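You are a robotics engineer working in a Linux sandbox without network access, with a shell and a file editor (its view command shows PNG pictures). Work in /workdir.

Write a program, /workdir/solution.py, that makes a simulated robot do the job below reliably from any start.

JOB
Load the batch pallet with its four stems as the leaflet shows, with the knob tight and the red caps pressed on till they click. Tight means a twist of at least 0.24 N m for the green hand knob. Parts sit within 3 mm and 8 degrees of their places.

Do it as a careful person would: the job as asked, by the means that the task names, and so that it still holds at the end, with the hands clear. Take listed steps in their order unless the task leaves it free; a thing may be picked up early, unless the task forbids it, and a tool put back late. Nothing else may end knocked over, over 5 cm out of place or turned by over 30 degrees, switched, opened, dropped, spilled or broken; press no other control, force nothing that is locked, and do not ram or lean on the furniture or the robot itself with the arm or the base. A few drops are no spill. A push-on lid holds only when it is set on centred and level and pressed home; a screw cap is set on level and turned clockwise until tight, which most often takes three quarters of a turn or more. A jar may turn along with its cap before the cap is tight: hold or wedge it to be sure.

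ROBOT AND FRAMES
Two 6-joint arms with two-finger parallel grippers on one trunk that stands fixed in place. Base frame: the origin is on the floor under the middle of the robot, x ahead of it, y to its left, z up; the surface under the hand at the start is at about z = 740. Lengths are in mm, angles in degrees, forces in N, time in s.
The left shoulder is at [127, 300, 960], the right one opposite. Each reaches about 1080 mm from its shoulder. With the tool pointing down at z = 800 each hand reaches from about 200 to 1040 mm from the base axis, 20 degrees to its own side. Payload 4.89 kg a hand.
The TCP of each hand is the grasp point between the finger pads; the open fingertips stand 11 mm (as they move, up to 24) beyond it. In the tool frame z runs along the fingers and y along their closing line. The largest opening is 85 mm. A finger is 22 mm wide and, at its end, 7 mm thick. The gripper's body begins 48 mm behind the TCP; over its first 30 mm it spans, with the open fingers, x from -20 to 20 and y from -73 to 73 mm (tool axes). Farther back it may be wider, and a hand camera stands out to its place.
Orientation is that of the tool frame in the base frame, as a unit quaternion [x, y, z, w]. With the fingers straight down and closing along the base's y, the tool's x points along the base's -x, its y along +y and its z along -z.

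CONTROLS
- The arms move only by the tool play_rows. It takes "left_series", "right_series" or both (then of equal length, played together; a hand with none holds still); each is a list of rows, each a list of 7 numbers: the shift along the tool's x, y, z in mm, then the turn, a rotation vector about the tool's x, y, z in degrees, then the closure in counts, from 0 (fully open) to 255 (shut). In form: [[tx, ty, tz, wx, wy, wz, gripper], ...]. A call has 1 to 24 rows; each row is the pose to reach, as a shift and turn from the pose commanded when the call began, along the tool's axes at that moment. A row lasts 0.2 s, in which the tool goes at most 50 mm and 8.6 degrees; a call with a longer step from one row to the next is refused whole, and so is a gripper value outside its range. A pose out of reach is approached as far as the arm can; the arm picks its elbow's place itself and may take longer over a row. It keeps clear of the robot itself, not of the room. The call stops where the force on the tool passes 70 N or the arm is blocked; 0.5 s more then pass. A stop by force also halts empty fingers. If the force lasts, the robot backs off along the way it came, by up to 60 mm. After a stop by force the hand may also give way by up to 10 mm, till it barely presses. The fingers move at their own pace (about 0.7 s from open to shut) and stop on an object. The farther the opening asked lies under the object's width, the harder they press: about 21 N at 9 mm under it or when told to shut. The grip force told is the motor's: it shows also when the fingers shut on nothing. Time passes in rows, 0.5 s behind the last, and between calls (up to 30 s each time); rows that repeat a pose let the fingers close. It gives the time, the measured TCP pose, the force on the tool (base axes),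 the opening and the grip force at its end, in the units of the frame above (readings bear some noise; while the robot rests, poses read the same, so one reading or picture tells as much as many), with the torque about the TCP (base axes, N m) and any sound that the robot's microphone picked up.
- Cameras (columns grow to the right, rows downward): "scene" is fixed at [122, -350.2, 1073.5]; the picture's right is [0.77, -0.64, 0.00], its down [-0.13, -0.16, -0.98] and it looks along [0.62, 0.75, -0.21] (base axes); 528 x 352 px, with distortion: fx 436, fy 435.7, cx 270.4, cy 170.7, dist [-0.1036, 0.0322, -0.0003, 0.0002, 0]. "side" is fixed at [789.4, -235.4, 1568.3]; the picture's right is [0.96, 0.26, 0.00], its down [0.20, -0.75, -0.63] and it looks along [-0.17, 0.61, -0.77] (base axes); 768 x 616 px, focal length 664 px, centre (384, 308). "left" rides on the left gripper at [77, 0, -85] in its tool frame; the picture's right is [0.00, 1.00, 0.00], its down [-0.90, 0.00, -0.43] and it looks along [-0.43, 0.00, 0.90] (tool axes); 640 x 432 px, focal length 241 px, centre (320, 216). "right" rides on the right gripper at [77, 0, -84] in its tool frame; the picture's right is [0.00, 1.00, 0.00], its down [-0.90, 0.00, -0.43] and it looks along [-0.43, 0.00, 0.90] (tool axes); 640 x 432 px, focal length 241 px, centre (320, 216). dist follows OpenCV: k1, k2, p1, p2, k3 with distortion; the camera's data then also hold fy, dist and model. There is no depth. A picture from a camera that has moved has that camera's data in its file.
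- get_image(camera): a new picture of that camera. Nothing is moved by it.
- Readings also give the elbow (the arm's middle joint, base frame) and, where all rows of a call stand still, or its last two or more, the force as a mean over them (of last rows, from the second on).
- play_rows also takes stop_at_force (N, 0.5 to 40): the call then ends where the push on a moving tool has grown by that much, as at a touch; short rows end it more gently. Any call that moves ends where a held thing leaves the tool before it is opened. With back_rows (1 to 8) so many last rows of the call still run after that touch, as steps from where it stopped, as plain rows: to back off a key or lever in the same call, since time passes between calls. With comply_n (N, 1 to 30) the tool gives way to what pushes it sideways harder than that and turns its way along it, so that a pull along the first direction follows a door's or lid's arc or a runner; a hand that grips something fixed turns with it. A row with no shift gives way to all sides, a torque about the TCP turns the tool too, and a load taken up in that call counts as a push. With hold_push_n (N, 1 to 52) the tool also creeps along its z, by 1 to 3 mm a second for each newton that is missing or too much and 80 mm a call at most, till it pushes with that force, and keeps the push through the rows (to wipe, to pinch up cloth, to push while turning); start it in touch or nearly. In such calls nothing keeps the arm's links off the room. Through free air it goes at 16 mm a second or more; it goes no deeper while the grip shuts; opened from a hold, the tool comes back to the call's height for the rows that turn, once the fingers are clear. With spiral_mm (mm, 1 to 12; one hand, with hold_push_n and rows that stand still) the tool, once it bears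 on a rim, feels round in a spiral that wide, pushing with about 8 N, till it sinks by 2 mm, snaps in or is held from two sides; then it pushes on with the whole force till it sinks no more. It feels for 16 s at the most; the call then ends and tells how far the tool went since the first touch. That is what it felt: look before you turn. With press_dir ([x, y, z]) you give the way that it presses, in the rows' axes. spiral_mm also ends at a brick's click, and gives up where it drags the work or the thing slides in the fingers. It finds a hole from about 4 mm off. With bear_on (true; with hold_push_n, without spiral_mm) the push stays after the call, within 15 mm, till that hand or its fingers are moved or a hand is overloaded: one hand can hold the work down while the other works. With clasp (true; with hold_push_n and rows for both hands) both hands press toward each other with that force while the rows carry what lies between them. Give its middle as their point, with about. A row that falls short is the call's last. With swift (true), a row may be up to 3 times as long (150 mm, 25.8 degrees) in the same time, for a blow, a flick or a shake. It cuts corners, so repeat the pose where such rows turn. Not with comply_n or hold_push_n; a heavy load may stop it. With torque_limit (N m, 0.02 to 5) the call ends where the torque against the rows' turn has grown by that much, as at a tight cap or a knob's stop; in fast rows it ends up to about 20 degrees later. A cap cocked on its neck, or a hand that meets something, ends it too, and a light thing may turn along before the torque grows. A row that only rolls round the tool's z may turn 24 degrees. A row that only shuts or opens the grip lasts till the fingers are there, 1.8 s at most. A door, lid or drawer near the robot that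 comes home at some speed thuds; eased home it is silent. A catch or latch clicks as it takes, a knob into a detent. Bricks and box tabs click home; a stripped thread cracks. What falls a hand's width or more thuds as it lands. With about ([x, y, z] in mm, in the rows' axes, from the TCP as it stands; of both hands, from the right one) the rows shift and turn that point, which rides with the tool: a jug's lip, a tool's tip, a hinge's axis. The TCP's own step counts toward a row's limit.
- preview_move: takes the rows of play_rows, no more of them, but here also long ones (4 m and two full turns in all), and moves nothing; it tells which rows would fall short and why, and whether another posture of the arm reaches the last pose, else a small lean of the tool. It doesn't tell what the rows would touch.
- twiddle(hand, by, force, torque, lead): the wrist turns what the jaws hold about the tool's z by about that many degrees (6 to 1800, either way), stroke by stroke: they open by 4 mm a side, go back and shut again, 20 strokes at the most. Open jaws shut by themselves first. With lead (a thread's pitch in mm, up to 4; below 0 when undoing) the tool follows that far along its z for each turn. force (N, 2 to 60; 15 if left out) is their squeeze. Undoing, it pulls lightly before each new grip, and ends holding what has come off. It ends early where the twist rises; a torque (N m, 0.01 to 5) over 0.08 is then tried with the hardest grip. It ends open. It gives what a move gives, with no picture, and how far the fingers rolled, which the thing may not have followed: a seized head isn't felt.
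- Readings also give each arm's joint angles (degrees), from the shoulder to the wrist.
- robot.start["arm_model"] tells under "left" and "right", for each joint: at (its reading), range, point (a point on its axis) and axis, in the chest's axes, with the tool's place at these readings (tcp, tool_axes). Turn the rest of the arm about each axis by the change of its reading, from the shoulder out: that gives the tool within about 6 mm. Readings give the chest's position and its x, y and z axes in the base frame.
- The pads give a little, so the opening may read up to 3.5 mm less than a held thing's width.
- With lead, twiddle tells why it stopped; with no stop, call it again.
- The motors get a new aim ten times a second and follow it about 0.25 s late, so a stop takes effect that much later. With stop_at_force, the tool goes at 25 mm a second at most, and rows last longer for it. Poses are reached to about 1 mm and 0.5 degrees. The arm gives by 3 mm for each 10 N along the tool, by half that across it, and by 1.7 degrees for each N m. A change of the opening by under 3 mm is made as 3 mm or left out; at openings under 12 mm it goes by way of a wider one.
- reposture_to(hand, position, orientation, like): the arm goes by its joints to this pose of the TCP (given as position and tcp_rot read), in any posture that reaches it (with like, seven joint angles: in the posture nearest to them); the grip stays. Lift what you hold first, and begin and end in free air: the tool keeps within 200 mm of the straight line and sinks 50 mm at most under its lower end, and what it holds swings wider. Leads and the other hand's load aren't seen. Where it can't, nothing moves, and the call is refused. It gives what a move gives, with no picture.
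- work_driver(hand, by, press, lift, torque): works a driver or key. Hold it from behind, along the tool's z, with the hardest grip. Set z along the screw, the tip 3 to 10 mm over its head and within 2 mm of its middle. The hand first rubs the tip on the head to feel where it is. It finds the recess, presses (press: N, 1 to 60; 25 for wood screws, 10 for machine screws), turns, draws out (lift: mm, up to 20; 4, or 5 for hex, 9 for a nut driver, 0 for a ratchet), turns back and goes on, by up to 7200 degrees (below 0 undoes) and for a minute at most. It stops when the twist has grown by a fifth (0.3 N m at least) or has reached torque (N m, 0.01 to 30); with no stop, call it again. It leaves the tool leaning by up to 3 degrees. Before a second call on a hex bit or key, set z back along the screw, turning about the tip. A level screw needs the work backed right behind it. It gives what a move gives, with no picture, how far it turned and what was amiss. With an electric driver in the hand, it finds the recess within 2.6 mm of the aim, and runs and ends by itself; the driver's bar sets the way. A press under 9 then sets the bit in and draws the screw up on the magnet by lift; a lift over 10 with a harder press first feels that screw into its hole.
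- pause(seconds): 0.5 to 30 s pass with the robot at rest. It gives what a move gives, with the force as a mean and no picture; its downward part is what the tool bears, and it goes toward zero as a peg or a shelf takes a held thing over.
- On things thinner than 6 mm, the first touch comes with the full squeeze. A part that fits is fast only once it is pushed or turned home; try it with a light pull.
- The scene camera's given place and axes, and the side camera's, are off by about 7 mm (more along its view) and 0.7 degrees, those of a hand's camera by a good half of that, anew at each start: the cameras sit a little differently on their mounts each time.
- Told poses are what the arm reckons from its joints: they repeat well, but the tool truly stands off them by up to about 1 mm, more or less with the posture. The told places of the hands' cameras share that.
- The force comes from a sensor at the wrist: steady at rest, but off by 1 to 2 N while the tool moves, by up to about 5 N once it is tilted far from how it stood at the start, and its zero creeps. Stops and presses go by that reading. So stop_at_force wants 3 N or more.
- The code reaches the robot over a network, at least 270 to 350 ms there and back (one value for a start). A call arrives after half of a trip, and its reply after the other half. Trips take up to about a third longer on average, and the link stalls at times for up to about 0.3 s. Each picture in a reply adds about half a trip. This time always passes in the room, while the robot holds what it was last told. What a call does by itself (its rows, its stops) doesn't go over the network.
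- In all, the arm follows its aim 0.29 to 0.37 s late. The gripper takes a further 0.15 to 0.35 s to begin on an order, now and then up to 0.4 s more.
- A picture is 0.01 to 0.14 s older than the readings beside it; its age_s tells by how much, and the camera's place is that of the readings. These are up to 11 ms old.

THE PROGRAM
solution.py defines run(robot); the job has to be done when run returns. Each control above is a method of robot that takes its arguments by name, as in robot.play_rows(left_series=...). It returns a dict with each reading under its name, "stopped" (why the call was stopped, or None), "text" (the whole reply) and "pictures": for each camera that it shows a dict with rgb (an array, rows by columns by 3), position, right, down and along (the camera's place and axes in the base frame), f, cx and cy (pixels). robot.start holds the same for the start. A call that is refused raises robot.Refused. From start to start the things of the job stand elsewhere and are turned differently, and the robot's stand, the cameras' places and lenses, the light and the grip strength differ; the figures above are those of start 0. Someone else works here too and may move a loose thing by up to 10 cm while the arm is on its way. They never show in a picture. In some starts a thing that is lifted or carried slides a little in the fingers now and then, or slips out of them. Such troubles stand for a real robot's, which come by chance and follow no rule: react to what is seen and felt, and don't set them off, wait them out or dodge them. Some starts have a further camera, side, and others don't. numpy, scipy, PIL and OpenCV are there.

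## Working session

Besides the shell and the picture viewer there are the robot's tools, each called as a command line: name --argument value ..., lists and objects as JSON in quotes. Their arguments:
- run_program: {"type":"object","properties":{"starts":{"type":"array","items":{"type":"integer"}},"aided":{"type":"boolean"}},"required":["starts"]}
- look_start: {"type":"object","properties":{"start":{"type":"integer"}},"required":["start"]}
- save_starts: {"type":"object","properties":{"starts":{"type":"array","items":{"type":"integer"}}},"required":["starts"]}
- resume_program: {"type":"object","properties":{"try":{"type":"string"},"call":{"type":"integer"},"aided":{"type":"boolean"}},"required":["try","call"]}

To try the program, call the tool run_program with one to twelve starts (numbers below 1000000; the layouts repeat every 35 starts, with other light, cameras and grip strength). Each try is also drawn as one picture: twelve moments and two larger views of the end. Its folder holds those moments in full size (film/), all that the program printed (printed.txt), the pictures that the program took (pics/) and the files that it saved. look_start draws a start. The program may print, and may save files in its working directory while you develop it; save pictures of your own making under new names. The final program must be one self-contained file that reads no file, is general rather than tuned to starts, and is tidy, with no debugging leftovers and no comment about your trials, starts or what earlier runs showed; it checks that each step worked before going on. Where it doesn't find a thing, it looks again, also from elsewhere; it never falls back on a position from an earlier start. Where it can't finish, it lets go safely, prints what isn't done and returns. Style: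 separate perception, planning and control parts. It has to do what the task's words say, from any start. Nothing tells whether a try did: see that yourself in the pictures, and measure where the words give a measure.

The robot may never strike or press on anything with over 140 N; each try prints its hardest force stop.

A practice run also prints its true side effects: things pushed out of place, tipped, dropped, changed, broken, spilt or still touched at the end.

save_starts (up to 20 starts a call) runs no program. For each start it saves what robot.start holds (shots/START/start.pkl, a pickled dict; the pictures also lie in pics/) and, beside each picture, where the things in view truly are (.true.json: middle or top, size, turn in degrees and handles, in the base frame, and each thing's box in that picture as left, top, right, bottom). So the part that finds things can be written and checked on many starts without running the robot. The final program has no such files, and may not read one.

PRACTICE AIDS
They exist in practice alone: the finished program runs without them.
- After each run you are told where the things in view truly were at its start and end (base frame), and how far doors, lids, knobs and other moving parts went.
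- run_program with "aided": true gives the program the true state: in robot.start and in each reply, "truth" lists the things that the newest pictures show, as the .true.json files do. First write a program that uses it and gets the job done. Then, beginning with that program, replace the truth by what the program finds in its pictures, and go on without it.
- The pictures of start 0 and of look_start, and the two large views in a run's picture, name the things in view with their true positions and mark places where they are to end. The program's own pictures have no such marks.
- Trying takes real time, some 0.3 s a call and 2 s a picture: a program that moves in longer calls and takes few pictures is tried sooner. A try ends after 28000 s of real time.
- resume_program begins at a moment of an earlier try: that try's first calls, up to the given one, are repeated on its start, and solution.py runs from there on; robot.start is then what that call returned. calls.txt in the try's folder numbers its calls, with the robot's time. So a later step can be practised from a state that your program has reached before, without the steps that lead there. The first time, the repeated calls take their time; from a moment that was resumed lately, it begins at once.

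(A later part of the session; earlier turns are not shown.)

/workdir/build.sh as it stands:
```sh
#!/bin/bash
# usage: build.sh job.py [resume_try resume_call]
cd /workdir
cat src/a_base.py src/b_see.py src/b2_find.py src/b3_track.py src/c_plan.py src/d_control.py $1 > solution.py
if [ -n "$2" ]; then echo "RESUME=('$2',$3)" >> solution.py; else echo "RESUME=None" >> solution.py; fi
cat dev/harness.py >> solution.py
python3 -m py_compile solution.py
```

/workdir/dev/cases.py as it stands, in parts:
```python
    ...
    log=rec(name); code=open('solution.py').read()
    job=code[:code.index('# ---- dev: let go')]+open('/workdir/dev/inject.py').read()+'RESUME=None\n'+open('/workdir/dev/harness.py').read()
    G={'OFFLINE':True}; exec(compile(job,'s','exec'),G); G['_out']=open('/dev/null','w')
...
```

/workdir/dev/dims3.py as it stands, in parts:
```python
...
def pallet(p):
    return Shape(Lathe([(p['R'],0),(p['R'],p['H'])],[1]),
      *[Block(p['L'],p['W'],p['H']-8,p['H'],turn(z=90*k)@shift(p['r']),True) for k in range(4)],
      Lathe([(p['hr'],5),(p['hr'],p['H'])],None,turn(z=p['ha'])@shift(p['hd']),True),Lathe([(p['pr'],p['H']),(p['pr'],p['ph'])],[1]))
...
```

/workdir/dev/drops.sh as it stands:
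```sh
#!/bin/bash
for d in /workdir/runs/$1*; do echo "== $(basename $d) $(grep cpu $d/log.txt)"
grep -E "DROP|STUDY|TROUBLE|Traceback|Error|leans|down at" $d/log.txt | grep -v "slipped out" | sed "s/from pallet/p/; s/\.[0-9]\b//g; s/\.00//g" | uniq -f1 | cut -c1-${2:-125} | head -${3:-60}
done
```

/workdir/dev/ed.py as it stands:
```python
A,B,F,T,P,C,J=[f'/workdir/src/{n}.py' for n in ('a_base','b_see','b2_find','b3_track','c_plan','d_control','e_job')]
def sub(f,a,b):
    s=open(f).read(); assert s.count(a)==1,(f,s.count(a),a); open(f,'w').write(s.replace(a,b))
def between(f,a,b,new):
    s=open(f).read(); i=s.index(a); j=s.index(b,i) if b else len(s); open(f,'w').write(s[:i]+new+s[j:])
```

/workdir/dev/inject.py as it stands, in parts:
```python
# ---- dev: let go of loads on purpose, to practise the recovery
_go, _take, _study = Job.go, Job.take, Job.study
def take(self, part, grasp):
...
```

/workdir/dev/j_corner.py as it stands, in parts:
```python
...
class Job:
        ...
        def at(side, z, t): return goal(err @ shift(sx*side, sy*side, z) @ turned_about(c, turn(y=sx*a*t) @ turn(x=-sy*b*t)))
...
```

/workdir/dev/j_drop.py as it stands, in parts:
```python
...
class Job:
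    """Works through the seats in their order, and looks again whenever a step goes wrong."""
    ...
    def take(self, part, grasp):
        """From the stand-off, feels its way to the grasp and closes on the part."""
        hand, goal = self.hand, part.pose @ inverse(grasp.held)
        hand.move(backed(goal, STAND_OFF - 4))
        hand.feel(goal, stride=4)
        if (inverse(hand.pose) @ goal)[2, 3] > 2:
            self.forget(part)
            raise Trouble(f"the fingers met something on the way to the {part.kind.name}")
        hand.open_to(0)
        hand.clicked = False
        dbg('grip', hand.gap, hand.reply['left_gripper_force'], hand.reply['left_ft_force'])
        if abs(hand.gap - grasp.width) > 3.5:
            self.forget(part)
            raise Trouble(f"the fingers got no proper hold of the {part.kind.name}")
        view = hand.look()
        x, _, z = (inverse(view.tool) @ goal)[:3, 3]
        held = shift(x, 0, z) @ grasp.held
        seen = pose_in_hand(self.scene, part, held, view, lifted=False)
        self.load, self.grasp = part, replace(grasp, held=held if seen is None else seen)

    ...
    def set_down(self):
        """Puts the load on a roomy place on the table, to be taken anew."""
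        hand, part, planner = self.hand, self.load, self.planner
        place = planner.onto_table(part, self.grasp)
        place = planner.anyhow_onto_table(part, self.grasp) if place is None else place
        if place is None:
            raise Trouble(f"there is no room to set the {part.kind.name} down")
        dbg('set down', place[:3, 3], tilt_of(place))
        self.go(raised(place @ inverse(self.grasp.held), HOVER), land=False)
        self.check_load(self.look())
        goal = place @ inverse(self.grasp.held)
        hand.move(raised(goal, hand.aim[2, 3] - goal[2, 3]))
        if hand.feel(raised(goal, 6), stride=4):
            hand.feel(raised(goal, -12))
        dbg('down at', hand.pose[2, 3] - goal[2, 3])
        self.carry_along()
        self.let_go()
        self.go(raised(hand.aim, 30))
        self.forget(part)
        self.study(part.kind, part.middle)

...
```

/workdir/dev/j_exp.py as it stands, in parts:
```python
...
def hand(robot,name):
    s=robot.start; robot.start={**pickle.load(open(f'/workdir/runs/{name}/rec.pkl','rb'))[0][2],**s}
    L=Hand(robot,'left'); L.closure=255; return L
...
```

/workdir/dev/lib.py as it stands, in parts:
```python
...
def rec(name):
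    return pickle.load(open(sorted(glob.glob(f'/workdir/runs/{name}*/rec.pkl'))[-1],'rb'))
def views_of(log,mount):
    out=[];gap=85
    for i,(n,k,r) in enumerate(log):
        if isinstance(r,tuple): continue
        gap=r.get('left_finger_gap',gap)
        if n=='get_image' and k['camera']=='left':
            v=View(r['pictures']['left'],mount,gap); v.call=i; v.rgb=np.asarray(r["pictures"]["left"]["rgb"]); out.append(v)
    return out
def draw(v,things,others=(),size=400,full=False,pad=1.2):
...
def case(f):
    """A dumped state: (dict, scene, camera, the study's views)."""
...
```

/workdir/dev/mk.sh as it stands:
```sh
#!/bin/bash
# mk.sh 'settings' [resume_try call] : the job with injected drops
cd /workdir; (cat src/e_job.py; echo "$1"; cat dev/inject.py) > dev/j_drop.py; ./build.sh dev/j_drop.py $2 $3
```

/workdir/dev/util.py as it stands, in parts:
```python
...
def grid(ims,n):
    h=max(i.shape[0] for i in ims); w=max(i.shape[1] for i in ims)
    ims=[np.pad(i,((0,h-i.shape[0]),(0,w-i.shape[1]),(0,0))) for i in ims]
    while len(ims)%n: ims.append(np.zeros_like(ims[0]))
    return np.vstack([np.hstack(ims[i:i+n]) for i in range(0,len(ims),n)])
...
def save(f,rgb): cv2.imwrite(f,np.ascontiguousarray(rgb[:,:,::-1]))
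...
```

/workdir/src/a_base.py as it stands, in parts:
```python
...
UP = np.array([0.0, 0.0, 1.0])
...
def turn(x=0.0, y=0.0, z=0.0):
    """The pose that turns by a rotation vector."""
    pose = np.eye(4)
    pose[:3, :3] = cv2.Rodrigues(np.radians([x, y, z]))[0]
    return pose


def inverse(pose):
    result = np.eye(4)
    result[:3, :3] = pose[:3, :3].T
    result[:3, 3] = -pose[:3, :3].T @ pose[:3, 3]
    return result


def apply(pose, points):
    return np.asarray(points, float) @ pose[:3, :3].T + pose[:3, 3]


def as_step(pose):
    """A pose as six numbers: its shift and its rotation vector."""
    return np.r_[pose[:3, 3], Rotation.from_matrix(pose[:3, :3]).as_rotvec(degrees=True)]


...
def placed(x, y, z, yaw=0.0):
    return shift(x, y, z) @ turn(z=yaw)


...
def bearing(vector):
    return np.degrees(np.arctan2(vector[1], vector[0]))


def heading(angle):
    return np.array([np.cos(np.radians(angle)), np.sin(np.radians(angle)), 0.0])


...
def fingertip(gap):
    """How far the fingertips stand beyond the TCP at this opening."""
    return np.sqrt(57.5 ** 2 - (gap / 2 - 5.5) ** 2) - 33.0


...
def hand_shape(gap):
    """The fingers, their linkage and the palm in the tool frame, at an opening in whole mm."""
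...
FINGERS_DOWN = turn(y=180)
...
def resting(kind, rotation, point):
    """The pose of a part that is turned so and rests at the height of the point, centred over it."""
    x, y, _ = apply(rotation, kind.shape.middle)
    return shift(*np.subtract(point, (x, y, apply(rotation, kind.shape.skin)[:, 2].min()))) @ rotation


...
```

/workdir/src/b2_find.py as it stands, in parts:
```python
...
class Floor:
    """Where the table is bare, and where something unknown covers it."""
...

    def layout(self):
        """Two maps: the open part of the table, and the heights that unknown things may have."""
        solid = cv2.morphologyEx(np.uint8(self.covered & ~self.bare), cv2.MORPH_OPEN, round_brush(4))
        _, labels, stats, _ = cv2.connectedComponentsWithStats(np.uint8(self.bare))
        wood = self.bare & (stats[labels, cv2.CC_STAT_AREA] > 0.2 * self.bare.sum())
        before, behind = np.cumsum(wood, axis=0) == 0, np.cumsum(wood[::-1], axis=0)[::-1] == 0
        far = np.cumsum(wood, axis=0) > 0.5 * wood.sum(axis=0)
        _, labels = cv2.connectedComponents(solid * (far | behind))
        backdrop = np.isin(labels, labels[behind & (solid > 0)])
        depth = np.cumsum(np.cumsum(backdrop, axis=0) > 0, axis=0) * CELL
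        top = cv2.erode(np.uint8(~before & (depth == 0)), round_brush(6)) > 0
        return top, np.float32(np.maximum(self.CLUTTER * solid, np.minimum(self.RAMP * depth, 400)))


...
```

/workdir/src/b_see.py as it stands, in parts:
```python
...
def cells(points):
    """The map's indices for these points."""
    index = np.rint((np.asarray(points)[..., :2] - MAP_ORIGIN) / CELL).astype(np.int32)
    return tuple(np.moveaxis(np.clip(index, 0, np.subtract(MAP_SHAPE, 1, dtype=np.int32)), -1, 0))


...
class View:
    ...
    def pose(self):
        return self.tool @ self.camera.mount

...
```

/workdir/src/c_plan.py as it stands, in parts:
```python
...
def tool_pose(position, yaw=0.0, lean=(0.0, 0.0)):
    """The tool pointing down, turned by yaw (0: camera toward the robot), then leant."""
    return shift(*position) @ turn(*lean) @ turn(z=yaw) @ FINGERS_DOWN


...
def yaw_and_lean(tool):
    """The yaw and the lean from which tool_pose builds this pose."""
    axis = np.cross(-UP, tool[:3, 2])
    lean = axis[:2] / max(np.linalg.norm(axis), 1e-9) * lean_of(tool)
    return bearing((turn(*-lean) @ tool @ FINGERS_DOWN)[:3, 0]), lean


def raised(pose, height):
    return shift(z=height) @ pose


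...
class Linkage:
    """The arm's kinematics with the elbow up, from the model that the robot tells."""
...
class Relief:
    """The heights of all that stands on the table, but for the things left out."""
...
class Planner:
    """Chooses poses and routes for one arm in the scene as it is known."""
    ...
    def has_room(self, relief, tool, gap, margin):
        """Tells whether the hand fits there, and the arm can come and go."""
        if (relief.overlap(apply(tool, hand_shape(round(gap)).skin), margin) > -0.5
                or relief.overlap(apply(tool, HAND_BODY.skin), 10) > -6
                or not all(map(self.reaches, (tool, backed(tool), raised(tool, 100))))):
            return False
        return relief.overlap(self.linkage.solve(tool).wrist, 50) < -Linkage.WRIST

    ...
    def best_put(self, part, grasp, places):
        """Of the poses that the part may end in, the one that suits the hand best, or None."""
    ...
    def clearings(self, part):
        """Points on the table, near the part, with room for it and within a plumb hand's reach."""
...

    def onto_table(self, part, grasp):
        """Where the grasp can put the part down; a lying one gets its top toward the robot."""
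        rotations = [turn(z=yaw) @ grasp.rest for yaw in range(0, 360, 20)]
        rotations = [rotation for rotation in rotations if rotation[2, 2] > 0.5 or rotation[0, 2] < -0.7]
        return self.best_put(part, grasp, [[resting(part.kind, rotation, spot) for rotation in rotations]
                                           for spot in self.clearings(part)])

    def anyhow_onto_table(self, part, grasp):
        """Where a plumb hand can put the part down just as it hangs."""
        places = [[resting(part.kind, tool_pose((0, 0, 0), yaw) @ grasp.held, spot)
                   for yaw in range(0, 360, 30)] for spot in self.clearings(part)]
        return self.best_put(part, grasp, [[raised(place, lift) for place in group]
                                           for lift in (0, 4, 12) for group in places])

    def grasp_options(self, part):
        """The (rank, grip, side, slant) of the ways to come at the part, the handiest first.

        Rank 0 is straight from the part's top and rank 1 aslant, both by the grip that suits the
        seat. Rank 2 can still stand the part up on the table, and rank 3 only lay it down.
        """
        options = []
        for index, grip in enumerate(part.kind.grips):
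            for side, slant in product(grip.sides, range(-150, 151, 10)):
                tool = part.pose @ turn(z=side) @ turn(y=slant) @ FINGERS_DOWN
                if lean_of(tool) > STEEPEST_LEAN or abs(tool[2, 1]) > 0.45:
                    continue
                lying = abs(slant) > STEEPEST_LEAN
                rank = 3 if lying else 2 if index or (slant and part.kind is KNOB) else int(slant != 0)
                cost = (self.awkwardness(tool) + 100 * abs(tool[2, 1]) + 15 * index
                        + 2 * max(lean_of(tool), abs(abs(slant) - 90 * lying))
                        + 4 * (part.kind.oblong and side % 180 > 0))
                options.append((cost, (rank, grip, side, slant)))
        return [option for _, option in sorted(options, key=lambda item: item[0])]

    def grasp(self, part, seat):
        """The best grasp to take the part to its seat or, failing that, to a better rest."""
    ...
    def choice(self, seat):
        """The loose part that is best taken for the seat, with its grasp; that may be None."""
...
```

```bash
cd /workdir; sed -i 's/DROP|STUDY|TROUBLE|Traceback|Error|leans|down at/DROP|STUDY|TROUBLE|Traceback|Error|drag|vanished/' dev/drops.sh; dev/drops.sh 024_start17 100 70 | tail -42;  dev/drops.sh 024_start21 100 26; dev/drops.sh 024_start23 100 200 | tail -30
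```

```text
[46] DROP nest 6 12 [635 402 867] p 20 0
[70] STUDY nest [624 446 773] got [624 445 773] 0 0 truth [nest 624 446 773 0 -90] 6
[129] DROP nest 4 13 [601 557 817] p 162 0
[152] STUDY nest [603 637 751] got [603 636 751] 0 0 truth [nest 602 637 751 0 176] 5
[177] DROP stem 4 18 [565 367 873] p 97 0
[200] STUDY stem [548 371 780] got [548 371 780] 0 0 truth [stem 548 371 780 0 165] 5
[228] DROP stem 4 11 [668 321 950] p 83 0
[251] STUDY stem [632 218 747] got [633 217 747] 89 -99 truth [stem 633 218 747 89 171] 63
[317] STUDY stem [499 179 778] got [500 179 780] 0 0 truth [stem 500 179 780 0 101] 5
[363] DROP washer 1 13 [571 604 808] p 217 0
[386] STUDY washer [549 653 744] got [549 652 744] 0 0 truth [sher 548 653 744 0 -106] 2
[414] DROP knob 2 11 [547 470 859] p 127 0
[437] STUDY knob [498 501 751] got [498 501 751] 0 0 truth [nest 600 411 765 0 173] 2
[481] DROP cap 5 10 [638 335 888] p 71 0
[504] STUDY cap [609 298 748] got [609 298 748] 0 0 truth [ cap 609 299 748 0 -125] 1.98
[530] DROP cap 7 15 [609 371 892] p 56 0
[553] STUDY cap [552 354 748] got [552 354 748] 0 -179 truth [ cap 551 354 748 0 152] 1.99
[580] DROP cap 10 23 [711 309 846] p 109 0
[604] STUDY cap [731 309 749] got [731 308 749] 90 -85 truth [ cap 731 309 749 90 -176] 2
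[648] STUDY cap [480 260 746] got [481 259 748] 0 0 truth [ cap 481 259 748 0 10] 1.91
[658] DROP cap 5 12 [561 359 873] p 104 0
[681] STUDY cap [470 320 748] got [470 319 748] 180 0.12 truth [ cap 470 320 748 180 -152] 1.88
[708] STUDY cap [480 259 748] got [471 248 749] 90 139 truth [ cap 471 249 749 90 -131] 2
[734] STUDY cap [480 240 748] got [480 242 749] 90 -160 truth [ cap 480 242 749 90 -70] 2
[760] STUDY cap [480 240 752] none truth [ cap 454 240 748 180 -105] 3
[776] STUDY cap [454 240 748] got [454 239 748] 180 0.16 truth [ cap 454 240 748 180 -105] 1.95
[802] STUDY cap [460 240 749] got [461 241 749] 90 159 truth [ cap 461 241 749 90 -111] 2
[828] STUDY cap [460 240 748] got [460 240 749] 90 -178 truth [ cap 460 240 748 90 -89] 2
[854] STUDY cap [460 240 748] got [460 237 749] 90 179 truth [ cap 460 237 749 90 -90] 2
[880] STUDY cap [460 239 749] got [460 245 749] 90 -179 truth [ cap 460 246 749 90 -90] 1.97
[906] STUDY cap [460 240 749] got [460 240 749] 90 179 truth [ cap 460 240 748 90 -90] 1.95
[932] STUDY cap [460 240 748] got [460 242 749] 90 -179 truth [ cap 460 243 749 90 -92] 1.88
[958] STUDY cap [460 240 749] got [460 237 749] 90 -179 truth [ cap 460 237 749 90 -90] 2
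[984] STUDY cap [460 240 748] got [460 239 749] 90 179 truth [ cap 460 240 748 90 -90] 2
[1010] STUDY cap [459 239 748] got [459 239 749] 90 -179 truth [ cap 459 239 748 90 -90] 1.99
[1036] STUDY cap [460 239 748] got [460 239 749] 90 179 truth [ cap 460 240 748 90 -90] 1.98
[1062] STUDY cap [460 239 748] got [459 239 749] 90 179 truth [ cap 459 239 749 90 -90] 1.91
[1088] STUDY cap [460 240 748] none truth [ cap 460 256 749 90 90] 3
[1104] STUDY cap [461 256 749] got [460 256 749] 90 -179 truth [ cap 460 256 749 90 90] 1.98
[1130] STUDY cap [460 240 748] got [460 241 749] 90 -178 truth [ cap 460 241 749 90 91] 2
[1156] STUDY cap [460 240 749] got [460 238 749] 90 179 truth [ cap 460 238 749 90 89] 1.98
[1182] STUDY cap [460 239 748] got [460 239 749] 90 179 truth [ cap 460 239 748 90 89] 2
== 024_start21 [515] cpu 147.6
[46] DROP nest 3 10 [693 423 867] p 33 0
[69] STUDY nest [723 515 751] got [723 515 751] 0 0 truth [nest 722 515 751 0 -170] 6
[97] DROP nest 7 14 [721 461 815] p 78 0
[120] STUDY nest [703 506 751] got [703 506 751] 0 0 truth [nest 703 507 751 0 -120] 6
[161] DROP nest 4 15 [521 536 817] p 219 0
[185] STUDY nest [481 591 751] got [481 591 751] 0 0 truth [nest 481 591 751 0 -102] 5
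[209] DROP stem 2 10 [653 246 872] p 148 0
[232] STUDY stem [649 147 751] got [647 147 751] 97 -75 truth [stem 647 147 751 98 -75] 5
[281] DROP stem 5 20 [510 177 873] p 276 0
[304] STUDY stem [483 58 751] got [482 58 751] 97 -83 truth [stem 482 58 751 98 -84] 5
[310] TROUBLE the fingers met something on the way to the stem
[334] STUDY stem [649 147 751] got [647 147 751] 97 -74 truth [stem 647 147 751 98 -75] 5
[340] TROUBLE the fingers met something on the way to the stem
[364] STUDY stem [649 147 751] got [647 147 751] 97 -75 truth [stem 647 147 751 98 -75] 6
[370] TROUBLE the fingers met something on the way to the stem
[394] STUDY stem [649 147 751] got [647 147 751] 97 -75 truth [stem 647 147 751 98 -75] 6
[400] TROUBLE the fingers met something on the way to the stem
[424] STUDY stem [649 147 751] got [648 147 751] 97 -75 truth [stem 647 147 751 98 -75] 6
[430] TROUBLE the fingers met something on the way to the stem
[454] STUDY stem [649 147 751] got [647 147 751] 97 -75 truth [stem 647 147 751 98 -75] 5
[460] TROUBLE the fingers met something on the way to the stem
[484] STUDY stem [649 147 751] got [647 147 751] 97 -75 truth [stem 647 147 751 98 -75] 6
[490] TROUBLE the fingers met something on the way to the stem
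[514] STUDY stem [645 146 751] got [647 147 751] 97 -75 truth [stem 647 147 751 98 -75] 5
[634] STUDY knob [480 559 755] got [479 553 756] 90 -179 truth [knob 480 555 756 90 -90] 2
[660] STUDY knob [480 560 751] got [479 560 751] 0 0 truth [knob 480 561 751 0 -145] 2
[704] DROP cap 6 11 [600 436 888] p 38 0
[727] STUDY cap [636 310 748] got [635 310 748] 180 0.05 truth [ cap 637 312 748 180 -43] 2
[773] DROP cap 6 17 [601 177 829] p 236 0
[796] STUDY cap [520 155 748] got [520 156 748] 0 0 truth [ cap 521 157 748 0 53] 2
[840] STUDY cap [480 320 748] got [480 320 749] 90 140 truth [ cap 481 321 748 90 -129] 1.94
[866] STUDY cap [480 320 748] got [480 319 749] 90 -159 truth [ cap 481 320 749 90 -70] 1.90
[892] STUDY cap [480 319 748] got [480 321 749] 90 179 truth [ cap 481 322 749 90 -90] 1.96
[918] STUDY cap [480 320 749] got [479 317 749] 90 -179 truth [ cap 481 319 749 90 -90] 1.85
[944] STUDY cap [480 319 748] got [479 321 749] 90 -179 truth [ cap 480 323 749 90 -91] 1.92
[970] STUDY cap [480 319 748] got [479 319 749] 90 -179 truth [ cap 481 320 748 90 -91] 1.85
[996] STUDY cap [480 319 748] got [479 319 749] 90 179 truth [ cap 480 321 748 90 -90] 1.85
[1022] STUDY cap [480 320 749] got [479 320 749] 90 179 truth [ cap 481 322 749 90 -90] 1.87
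[1048] STUDY cap [479 320 747] got [478 314 749] 90 179 truth [ cap 479 315 749 90 -90] 1.88
[1074] STUDY cap [480 320 749] got [480 320 749] 90 179 truth [ cap 481 321 748 90 -90] 1.81
[1100] STUDY cap [480 319 748] got [479 319 749] 90 -179 truth [ cap 480 321 748 90 -89] 2
[1126] STUDY cap [480 319 749] got [480 320 749] 90 -179 truth [ cap 481 321 748 90 -90] 1.81
[1152] STUDY cap [479 320 748] got [479 320 749] 90 -179 truth [ cap 480 321 748 90 -90] 1.94
[1178] STUDY cap [480 320 748] got [479 319 749] 90 -179 truth [ cap 481 320 749 90 -90] 1.89
[1204] STUDY cap [480 320 749] got [480 319 749] 90 -179 truth [ cap 481 321 748 90 -90] 1.97
[1230] STUDY cap [480 320 748] got [480 320 749] 90 179 truth [ cap 481 321 748 90 -90] 2
[1256] STUDY cap [480 320 748] got [480 319 749] 90 -179 truth [ cap 481 321 748 90 -90] 1.88
[1282] STUDY cap [480 319 748] got [479 320 749] 90 -179 truth [ cap 480 321 748 90 -90] 2
[1308] STUDY cap [480 320 748] got [479 324 749] 90 180 truth [ cap 480 325 748 90 -90] 1.96
[1334] STUDY cap [480 320 748] got [479 320 749] 90 179 truth [ cap 480 321 748 90 -90] 1.99
[1360] STUDY cap [480 319 748] got [479 318 749] 90 -179 truth [ cap 480 320 749 90 -90] 2
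[1386] STUDY cap [480 320 748] got [479 319 749] 90 178 truth [ cap 480 320 749 90 -90] 1.97
[1412] STUDY cap [480 320 748] got [479 320 749] 90 179 truth [ cap 480 321 748 90 -91] 1.97
[1438] STUDY cap [480 320 748] got [479 319 749] 90 179 truth [ cap 481 321 748 90 -90] 1.97
```

```bash
cd /workdir; grep -v "sits\|assembly\|evidence" runs/024_start23/log.txt | awk -F'[][]' '($2>=918 && $2<=970)' | cut -c1-110;  grep -v "sits\|assembly\|evidence" runs/024_start21/log.txt | awk -F'[][]' '($2>=334 && $2<=340)' | cut -c1-110; cat > dev/t_21.py <<'E'
exec(open('/workdir/dev/lib.py').read())
D,sc,cam,views=case('/workdir/runs/024_start21/state_0334_study.pkl')
log=rec('024_start21'); part=sc.loose[-1]
P=Planner(Linkage(D['start'],'left'),sc); p,g=P.choice(sc.seats[6]); tool=p.pose@inverse(g.held)
print(p.middle,g.width,g.opening,tool[:3,3],yaw_and_lean(tool),as_step(g.held))
for i in range(335,343):
    n,k,r=log[i]
    if n=='play_rows': print(i,len(k['left_series']),r['stopped'] and r['stopped'][:70],r['left_position'],r['left_ft_force'],r['left_ft_torque'],r['left_finger_gap'])
ims=[draw(v,[p],full=True) for v in views_of(log[330:339],cam)[-2:]]
ims+= [cv2.resize(cv2.imread(sorted(glob.glob('/workdir/runs/024_start21/film/*'))[k])[:,:,::-1],(640,432)) for k in (7,9)]
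save('/tmp/a.png',grid(ims,2))
E
python3 dev/t_21.py
```

```text
[918]    rests cap [479.8 317.7 749.0] 90.0 0.82/301 True
[918]    open end []
[918]    open end []
[918] STUDY cap [480.4 320.2 749.0] got [479.8 317.7 749.0] 90.0 -179.1 truth [ cap 481.0 319.0 749.0 90 -90.0
[918] pick cap [479.8 317.7 749.0] [0.93 [0.00 -0.00]] 34 False
[922]    part cap 0.86/50 [0.00 0.30 -0.45 0.70 0.00 -0.00]
[925] grip 17.2 23.7 [0.4, 0.0, 1.1]
[926]    in hand 0.26 0.97/34 [0.02 -0.02 -0.79 -0.00 -0.28 0.02]
[926] set down [488.9 320.0 749.0] 90.0
[928]    in hand 0.97 0.97/34 [-0.04 -0.03 0.01 0.00 0.06 0.04]
[931] down at -0.75
[944]    rests cap [479.2 321.7 749.0] 90.0 0.84/301 True
[944]    open end []
[944]    open end []
[944] STUDY cap [480.6 319.6 748.2] got [479.2 321.7 749.0] 90.0 -179.8 truth [ cap 480.0 323.0 749.0 90 -91.0
[944] pick cap [479.2 321.7 749.0] [0.22 [0.00 -0.00]] 34 False
[948]    part cap 0.86/50 [0.00 0.28 -0.64 0.26 -0.00 -0.00]
[951] grip 16.4 23.6 [-0.3, 1.0, 0.8]
[952]    in hand 1.00 1.00/28 [-0.01 -0.03 0.08 -0.00 -0.07 0.00]
[952] set down [488.9 320.0 749.0] 90.0
[954]    in hand 1.00 1.00/28 [-0.06 -0.03 0.01 0.00 0.21 0.01]
[957] down at -0.27
[970]    rests cap [479.8 319.2 749.0] 90.0 0.84/300 True
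[970]    open end []
[970]    open end []
[970] STUDY cap [480.4 319.3 748.7] got [479.8 319.2 749.0] 90.0 -179.8 truth [ cap 481.0 320.0 748.0 90 -91.0
[970] pick cap [479.8 319.2 749.0] [0.15 [0.00 -0.00]] 34 False
[334]    rests stem [647.9 147.1 751.4] 97.7 0.80/729 True
[334] STUDY stem [649.1 147.6 751.4] got [647.9 147.1 751.4] 97.7 -74.9 truth [stem 647.0 147.0 751.0 98 -75.0
[334] loose [('stem', [483.0, 58.0, 751.0], 98), ('stem', [648.0, 147.0, 751.0], 98)]
[334] pick stem [647.9 147.1 751.4] [-74.9 [-2.2 -0.60]] 29 False
[338]    part stem 0.76/160 [0.00 0.18 -0.01 0.12 0.00 0.02]
[340] TROUBLE the fingers met something on the way to the stem
[647.87393265 147.10129162 751.40963017] 12 29 [656.07913334 116.62338047 766.76689832] (np.float64(-74.9321968081736), array([-2.22092339, -0.59791244])) [ 71.64476403   0.           7.11492112   0.         -80.
   0.        ]
335 1 None [649.5, 146.1, 820.2] [1.1, -0.8, -2.8] [0.19, 0.26, -0.03] 28.4
336 20 None [652.5, 129.5, 822.7] [0.3, -0.8, -1.2] [0.11, 0.08, -0.02] 28.7
337 13 None [655.0, 118.2, 824.4] [-0.8, -0.2, 1.3] [0.04, -0.11, -0.01] 28.7
339 1 None [654.8, 118.2, 820.5] [-0.1, -1.0, 0.0] [0.14, 0.01, 0.0] 28.7
340 14 stopped in row 13 (left hand): the force on the tool changed by as muc [655.3, 117.0, 780.8] [-0.7, -0.6, 1.6] [0.06, -0.06, 0.01] 28.7
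341 2 None [654.7, 118.4, 820.9] [0.2, -0.9, -0.3] [0.13, 0.04, -0.02] 28.7
342 15 None [683.5, 402.9, 943.9] [0.0, -1.1, 0.6] [0.14, 0.0, 0.0] 28.7
```

View /tmp/a.png

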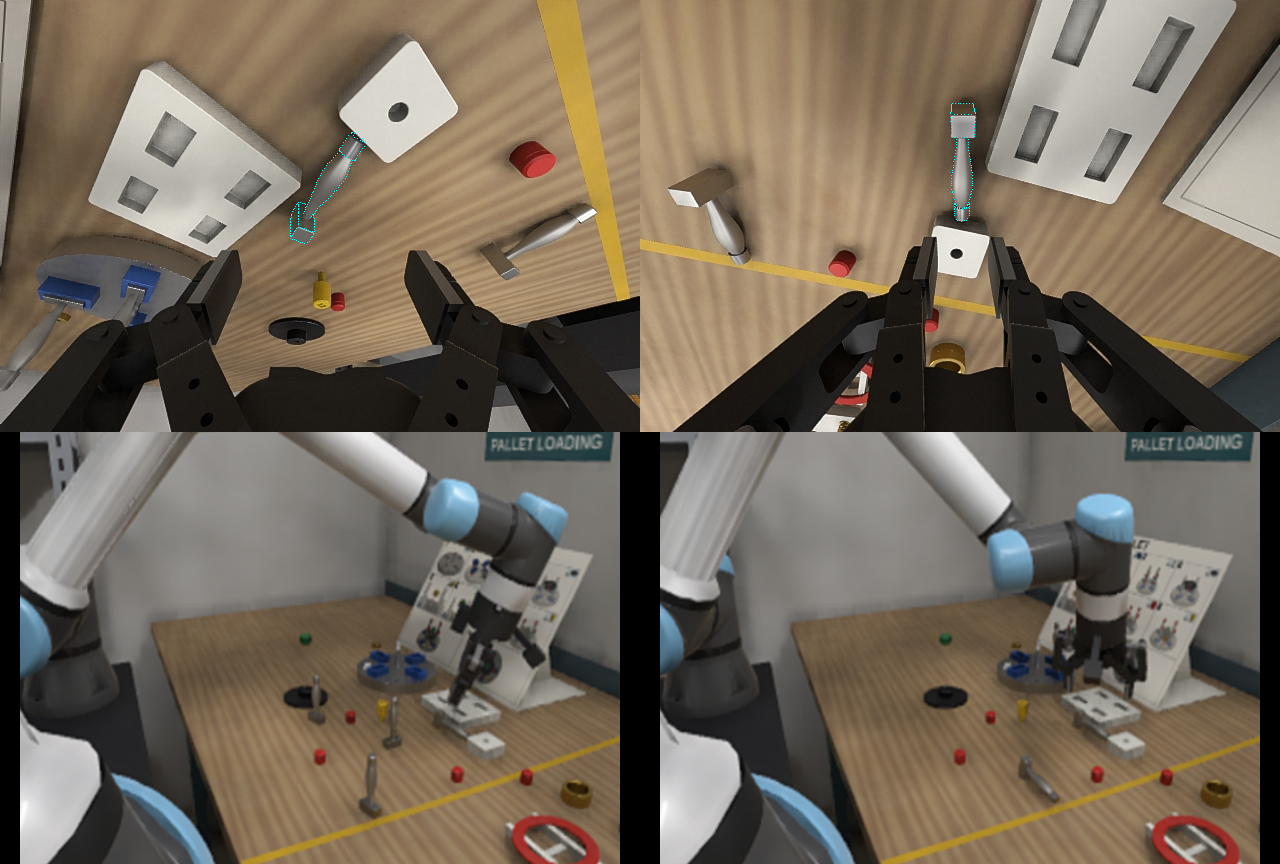

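```bash
cd /workdir; grep -v "sits\|assembly\|evidence\|open end" runs/024_start17/log.txt | awk -F'[][]' '($2>=734 && $2<=760)' | cut -c1-110; grep -h "set down\|down at" runs/024_start2[23]/log.txt runs/024_start17/log.txt| awk '{printf "%s ", ($2=="set")? "| " $6 " " $7 : $4}' | cut -c1-900; cat > dev/t_reach.py <<'E'
exec(open('/workdir/dev/lib.py').read())
D,sc,cam,views=case('/workdir/runs/024_start23/state_0918_study.pkl')
P=Planner(Linkage(D['start'],'left'),sc); sc.loose=[]; sc.pallet.pose=placed(1000,-200,740); sc.floor=Floor()
for s in sc.seats: s.part=None
rel=Relief(sc)
for x in (480,560,640,720):
  for y in (100,320,540):
    print(x,y,' '.join(''.join('ud'[k] if P.has_room(rel,tool_pose((x,y,775),b+180*k,tuple(45*heading(b+90)[:2])),30,4) else '.' for k in (0,1)) for b in range(0,360,30)))
print(tool_pose((0,0,0),0,tuple(45*heading(90)[:2]))[:3,2])
E
python3 dev/t_reach.py
```

```text
[734]    rests cap [480.2 242.3 749.0] 90.0 0.80/307 True
[734] STUDY cap [480.8 240.1 748.9] got [480.2 242.3 749.0] 90.0 -160.1 truth [ cap 480.0 242.0 749.0 90 -70.0
[734] pick cap [480.2 242.3 749.0] [19.9 [13.6 -37.6]] 34 False
[738]    part cap 0.88/57 [0.00 0.22 -1.72 0.13 0.00 -0.00]
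[741] grip 16.3 35.5 [0.6, -0.6, -1.5]
[742]    in hand 0.94 0.91/33 [-0.12 0.05 1.04 0.00 -0.00 -0.38]
[742] set down [486.7 240.0 746.6] 50.0
[744]    in hand 0.88 0.91/35 [-0.03 0.04 -0.35 -0.00 0.60 -0.36]
[747] down at -0.29
[760]    rests cap [471.3 246.3 749.0] 90.0 0.26/308 True
[760]    leans cap [470.8 234.2 754.2] 30.4 0.21/229
[760] STUDY cap [480.3 240.2 752.0] none truth [ cap 454.0 240.0 748.0 180 -105.0] 3.2
| 740.2] 0.00 0.14 | 740.5] 0.00 0.61 | 749.0] 90.0 -0.80 | 749.0] 90.0 -0.29 | 739.9] 0.00 0.38 | 739.7] 0.00 0.31 | 750.7] 90.0 -3.0 | 740.3] 0.00 0.41 | 756.4] 90.0 -0.97 | 740.5] 0.00 -0.22 | 749.0] 90.0 -0.84 | 749.0] 90.0 -0.29 | 749.0] 90.0 -0.48 | 749.0] 90.0 0.01 | 749.0] 90.0 -0.75 | 749.0] 90.0 -0.27 | 749.0] 90.0 -0.93 | 749.0] 90.0 0.12 | 749.0] 90.0 -1.58 | 749.0] 90.0 0.17 | 749.0] 90.0 -0.87 | 749.0] 90.0 0.09 | 749.0] 90.0 -0.28 | 749.0] 90.0 -0.06 | 749.0] 90.0 -0.03 | 749.0] 90.0 -0.12 | 749.0] 90.0 -0.08 | 749.0] 90.0 -0.20 | 749.0] 90.0 -0.66 | 749.0] 90.0 -1.04 | 749.0] 90.0 -0.78 | 749.0] 90.0 -0.51 | 749.0] 90.0 -0.32 | 749.0] 90.0 -0.69 | 740.3] 0.00 -1.58 | 739.9] 0.00 -1.96 | 749.0] 90.0 -0.21 | 749.0] 90.0 -0.07 | 746.6] 50.0 -0.29 | 748.7] 90.0 0.38 | 749.0] 90.0 -0.14 | 749.0] 90.0 -0.54 | 749.0] 90.0 -0.01 | 749.0] 90.0 -0.03 | 749.0] 90.0 -0.42 | 749.0] 90
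480 100 u. ud ud ud ud .d ud ud .d ud ud u.
480 320 u. u. ud ud ud .. .. ud ud .d ud ud
480 540 ud u. u. ud ud ud .. .. ud ud .d ud
560 100 u. ud ud ud ud .d ud ud ud .d ud u.
560 320 u. u. ud ud ud ud .d ud ud .d ud ud
560 540 ud u. ud ud ud ud ud .d ud ud .d ud
640 100 u. ud ud ud ud .d ud ud ud .d ud u.
640 320 u. ud ud ud ud ud .d ud ud .d ud ud
640 540 u. u. ud ud ud ud ud .d ud ud .d ud
720 100 .. ud ud ud ud .d ud ud ud .d .. ..
720 320 u. ud ud ud ud ud .d ud ud .d ud ud
720 540 u. u. ud ud ud ud ud .d ud ud .d ud
[-7.07106781e-01  4.32978028e-17 -7.07106781e-01]
```

```bash
cd /workdir; python3 - <<'E'
exec(open('/workdir/dev/ed.py').read())
between(P,"    def onto_table(self","    def grasp_options",'''    def onto_table(self, part, grasp, drops=(0,)):
        """Where the grasp can put the part down; a lying one so that it can be stood up from there."""
        relief = Relief(self.scene, [part])

        def handy(place):
            way = bearing(place[:3, 2])
            tool = tool_pose(place[:3, 3] + 30 * (UP + heading(way)), way, 45 * heading(way + 90)[:2])
            return place[2, 2] > 0.5 or self.has_room(relief, tool, 30, 4)

        groups = [[resting(part.kind, turn(z=yaw) @ grasp.rest, spot) for yaw in range(0, 360, 20)]
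                  for spot in self.clearings(part)]
        groups = [list(filter(handy, group)) for group in groups]
        return self.best_put(part, grasp, [[raised(place, drop) for place in group]
                                           for drop in drops for group in groups])

''')
sub(J,'''        place = planner.onto_table(part, self.grasp)
        place = planner.anyhow_onto_table(part, self.grasp) if place is None else place
''','''        place = planner.onto_table(part, self.grasp, drops=(0, 2, 4))
        if place is None:
            hanging = replace(self.grasp, rest=FINGERS_DOWN @ self.grasp.held)
            place = planner.onto_table(part, hanging, drops=(0, 4, 12))
''')
sub(F,'''    def layout(self):''','''    def mark(self, points, table):
        """Notes that something unknown may reach up to these points."""
        np.maximum.at(self.heights, cells(points), points[:, 2] - table)

    def layout(self):''')
sub(J,'''        if (inverse(hand.pose) @ goal)[2, 3] > 2:
''','''        if (inverse(hand.pose) @ goal)[2, 3] > 2:
            fingers = hand_shape(round(hand.gap)).skin
            self.scene.floor.mark(apply(hand.pose, fingers[fingers[:, 2] > fingertip(hand.gap) - 5]),
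                                  self.scene.table)
''')
s=open('/workdir/dev/inject.py').read()
s=s.replace("_go, _take, _study = Job.go","MOST_STEPS = 16\n_go, _take, _study = Job.go")
open('/workdir/dev/inject.py','w').write(s)
E
dev/mk.sh "SEED=0; WHEN=(0.1,0.6); DROP=dict(nest=.3,stem=.5,disc=.5,washer=.7,knob=.8,cap=.7,peg=1)" 024_start21 304
```

```text
(no output)
```

```bash
cd /workdir; ls; ls src dev runs | head -150; wc -l src/*.py; cat build.sh; cat dev/mk.sh
```

```text
__pycache__
build.sh
dev
pics
runs
shots
solution.py
src
start0
dev:
a.png
b.png
brief.sh
c.png
cases.py
collect.py
colours.py
dims1.py
dims2.py
dims3.py
drops.sh
ed.py
eng0.py
harness.py
inject.py
j_corner.py
j_drop.py
j_exp.py
j_hand.py
j_knob.py
j_mech.py
j_mech2.py
j_post.py
j_post2.py
j_survey.py
l1.png
l2.png
l3.png
lib.py
m1.png
mk.sh
montage.py
par0.pkl
post_check.py
src_022
t_21.py
t_40.py
t_40b.py
t_49.py
t_49b.py
t_caps.py
t_caps2.py
t_drag.py
t_find.py
t_find2.py
t_floor.py
t_plan.py
t_reach.py
t_room.py
t_slips.py
t_stats.py
util.py

runs:
003_start0
004_start0
005_start0
006_start0
006_start10
006_start12
006_start20
006_start32
006_start4
007_start4
008_start24
009_start20
009_start24
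009_start27
010_start24
011_start24
012_start24
013_start24
014_start24
015_start0
015_start3
016_start10
016_start13
016_start15
016_start16
016_start23
016_start27
016_start32
016_start34
016_start4
016_start8
017_start24
018_start24
019_start16
019_start24
019_start27
020_start38
020_start39
020_start48
020_start50
020_start67
020_start69
021_start69
022_start35
022_start36
022_start37
022_start40
022_start41
022_start42
022_start43
022_start44
022_start45
022_start46
022_start47
022_start49
023_start17
023_start18
023_start19
023_start21
024_start17
024_start21
024_start22
024_start23

src:
a_base.py
b2_find.py
b3_track.py
b_see.py
c_plan.py
d_control.py
e_job.py
  361 src/a_base.py
  311 src/b2_find.py
  113 src/b3_track.py
  284 src/b_see.py
  379 src/c_plan.py
  117 src/d_control.py
  465 src/e_job.py
 2030 total
#!/bin/bash
# usage: build.sh job.py [resume_try resume_call]
cd /workdir
cat src/a_base.py src/b_see.py src/b2_find.py src/b3_track.py src/c_plan.py src/d_control.py $1 > solution.py
if [ -n "$2" ]; then echo "RESUME=('$2',$3)" >> solution.py; else echo "RESUME=None" >> solution.py; fi
cat dev/harness.py >> solution.py
python3 -m py_compile solution.py
#!/bin/bash
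# mk.sh 'settings' [resume_try call] : the job with injected drops
cd /workdir; (cat src/e_job.py; echo "$1"; cat dev/inject.py) > dev/j_drop.py; ./build.sh dev/j_drop.py $2 $3
```

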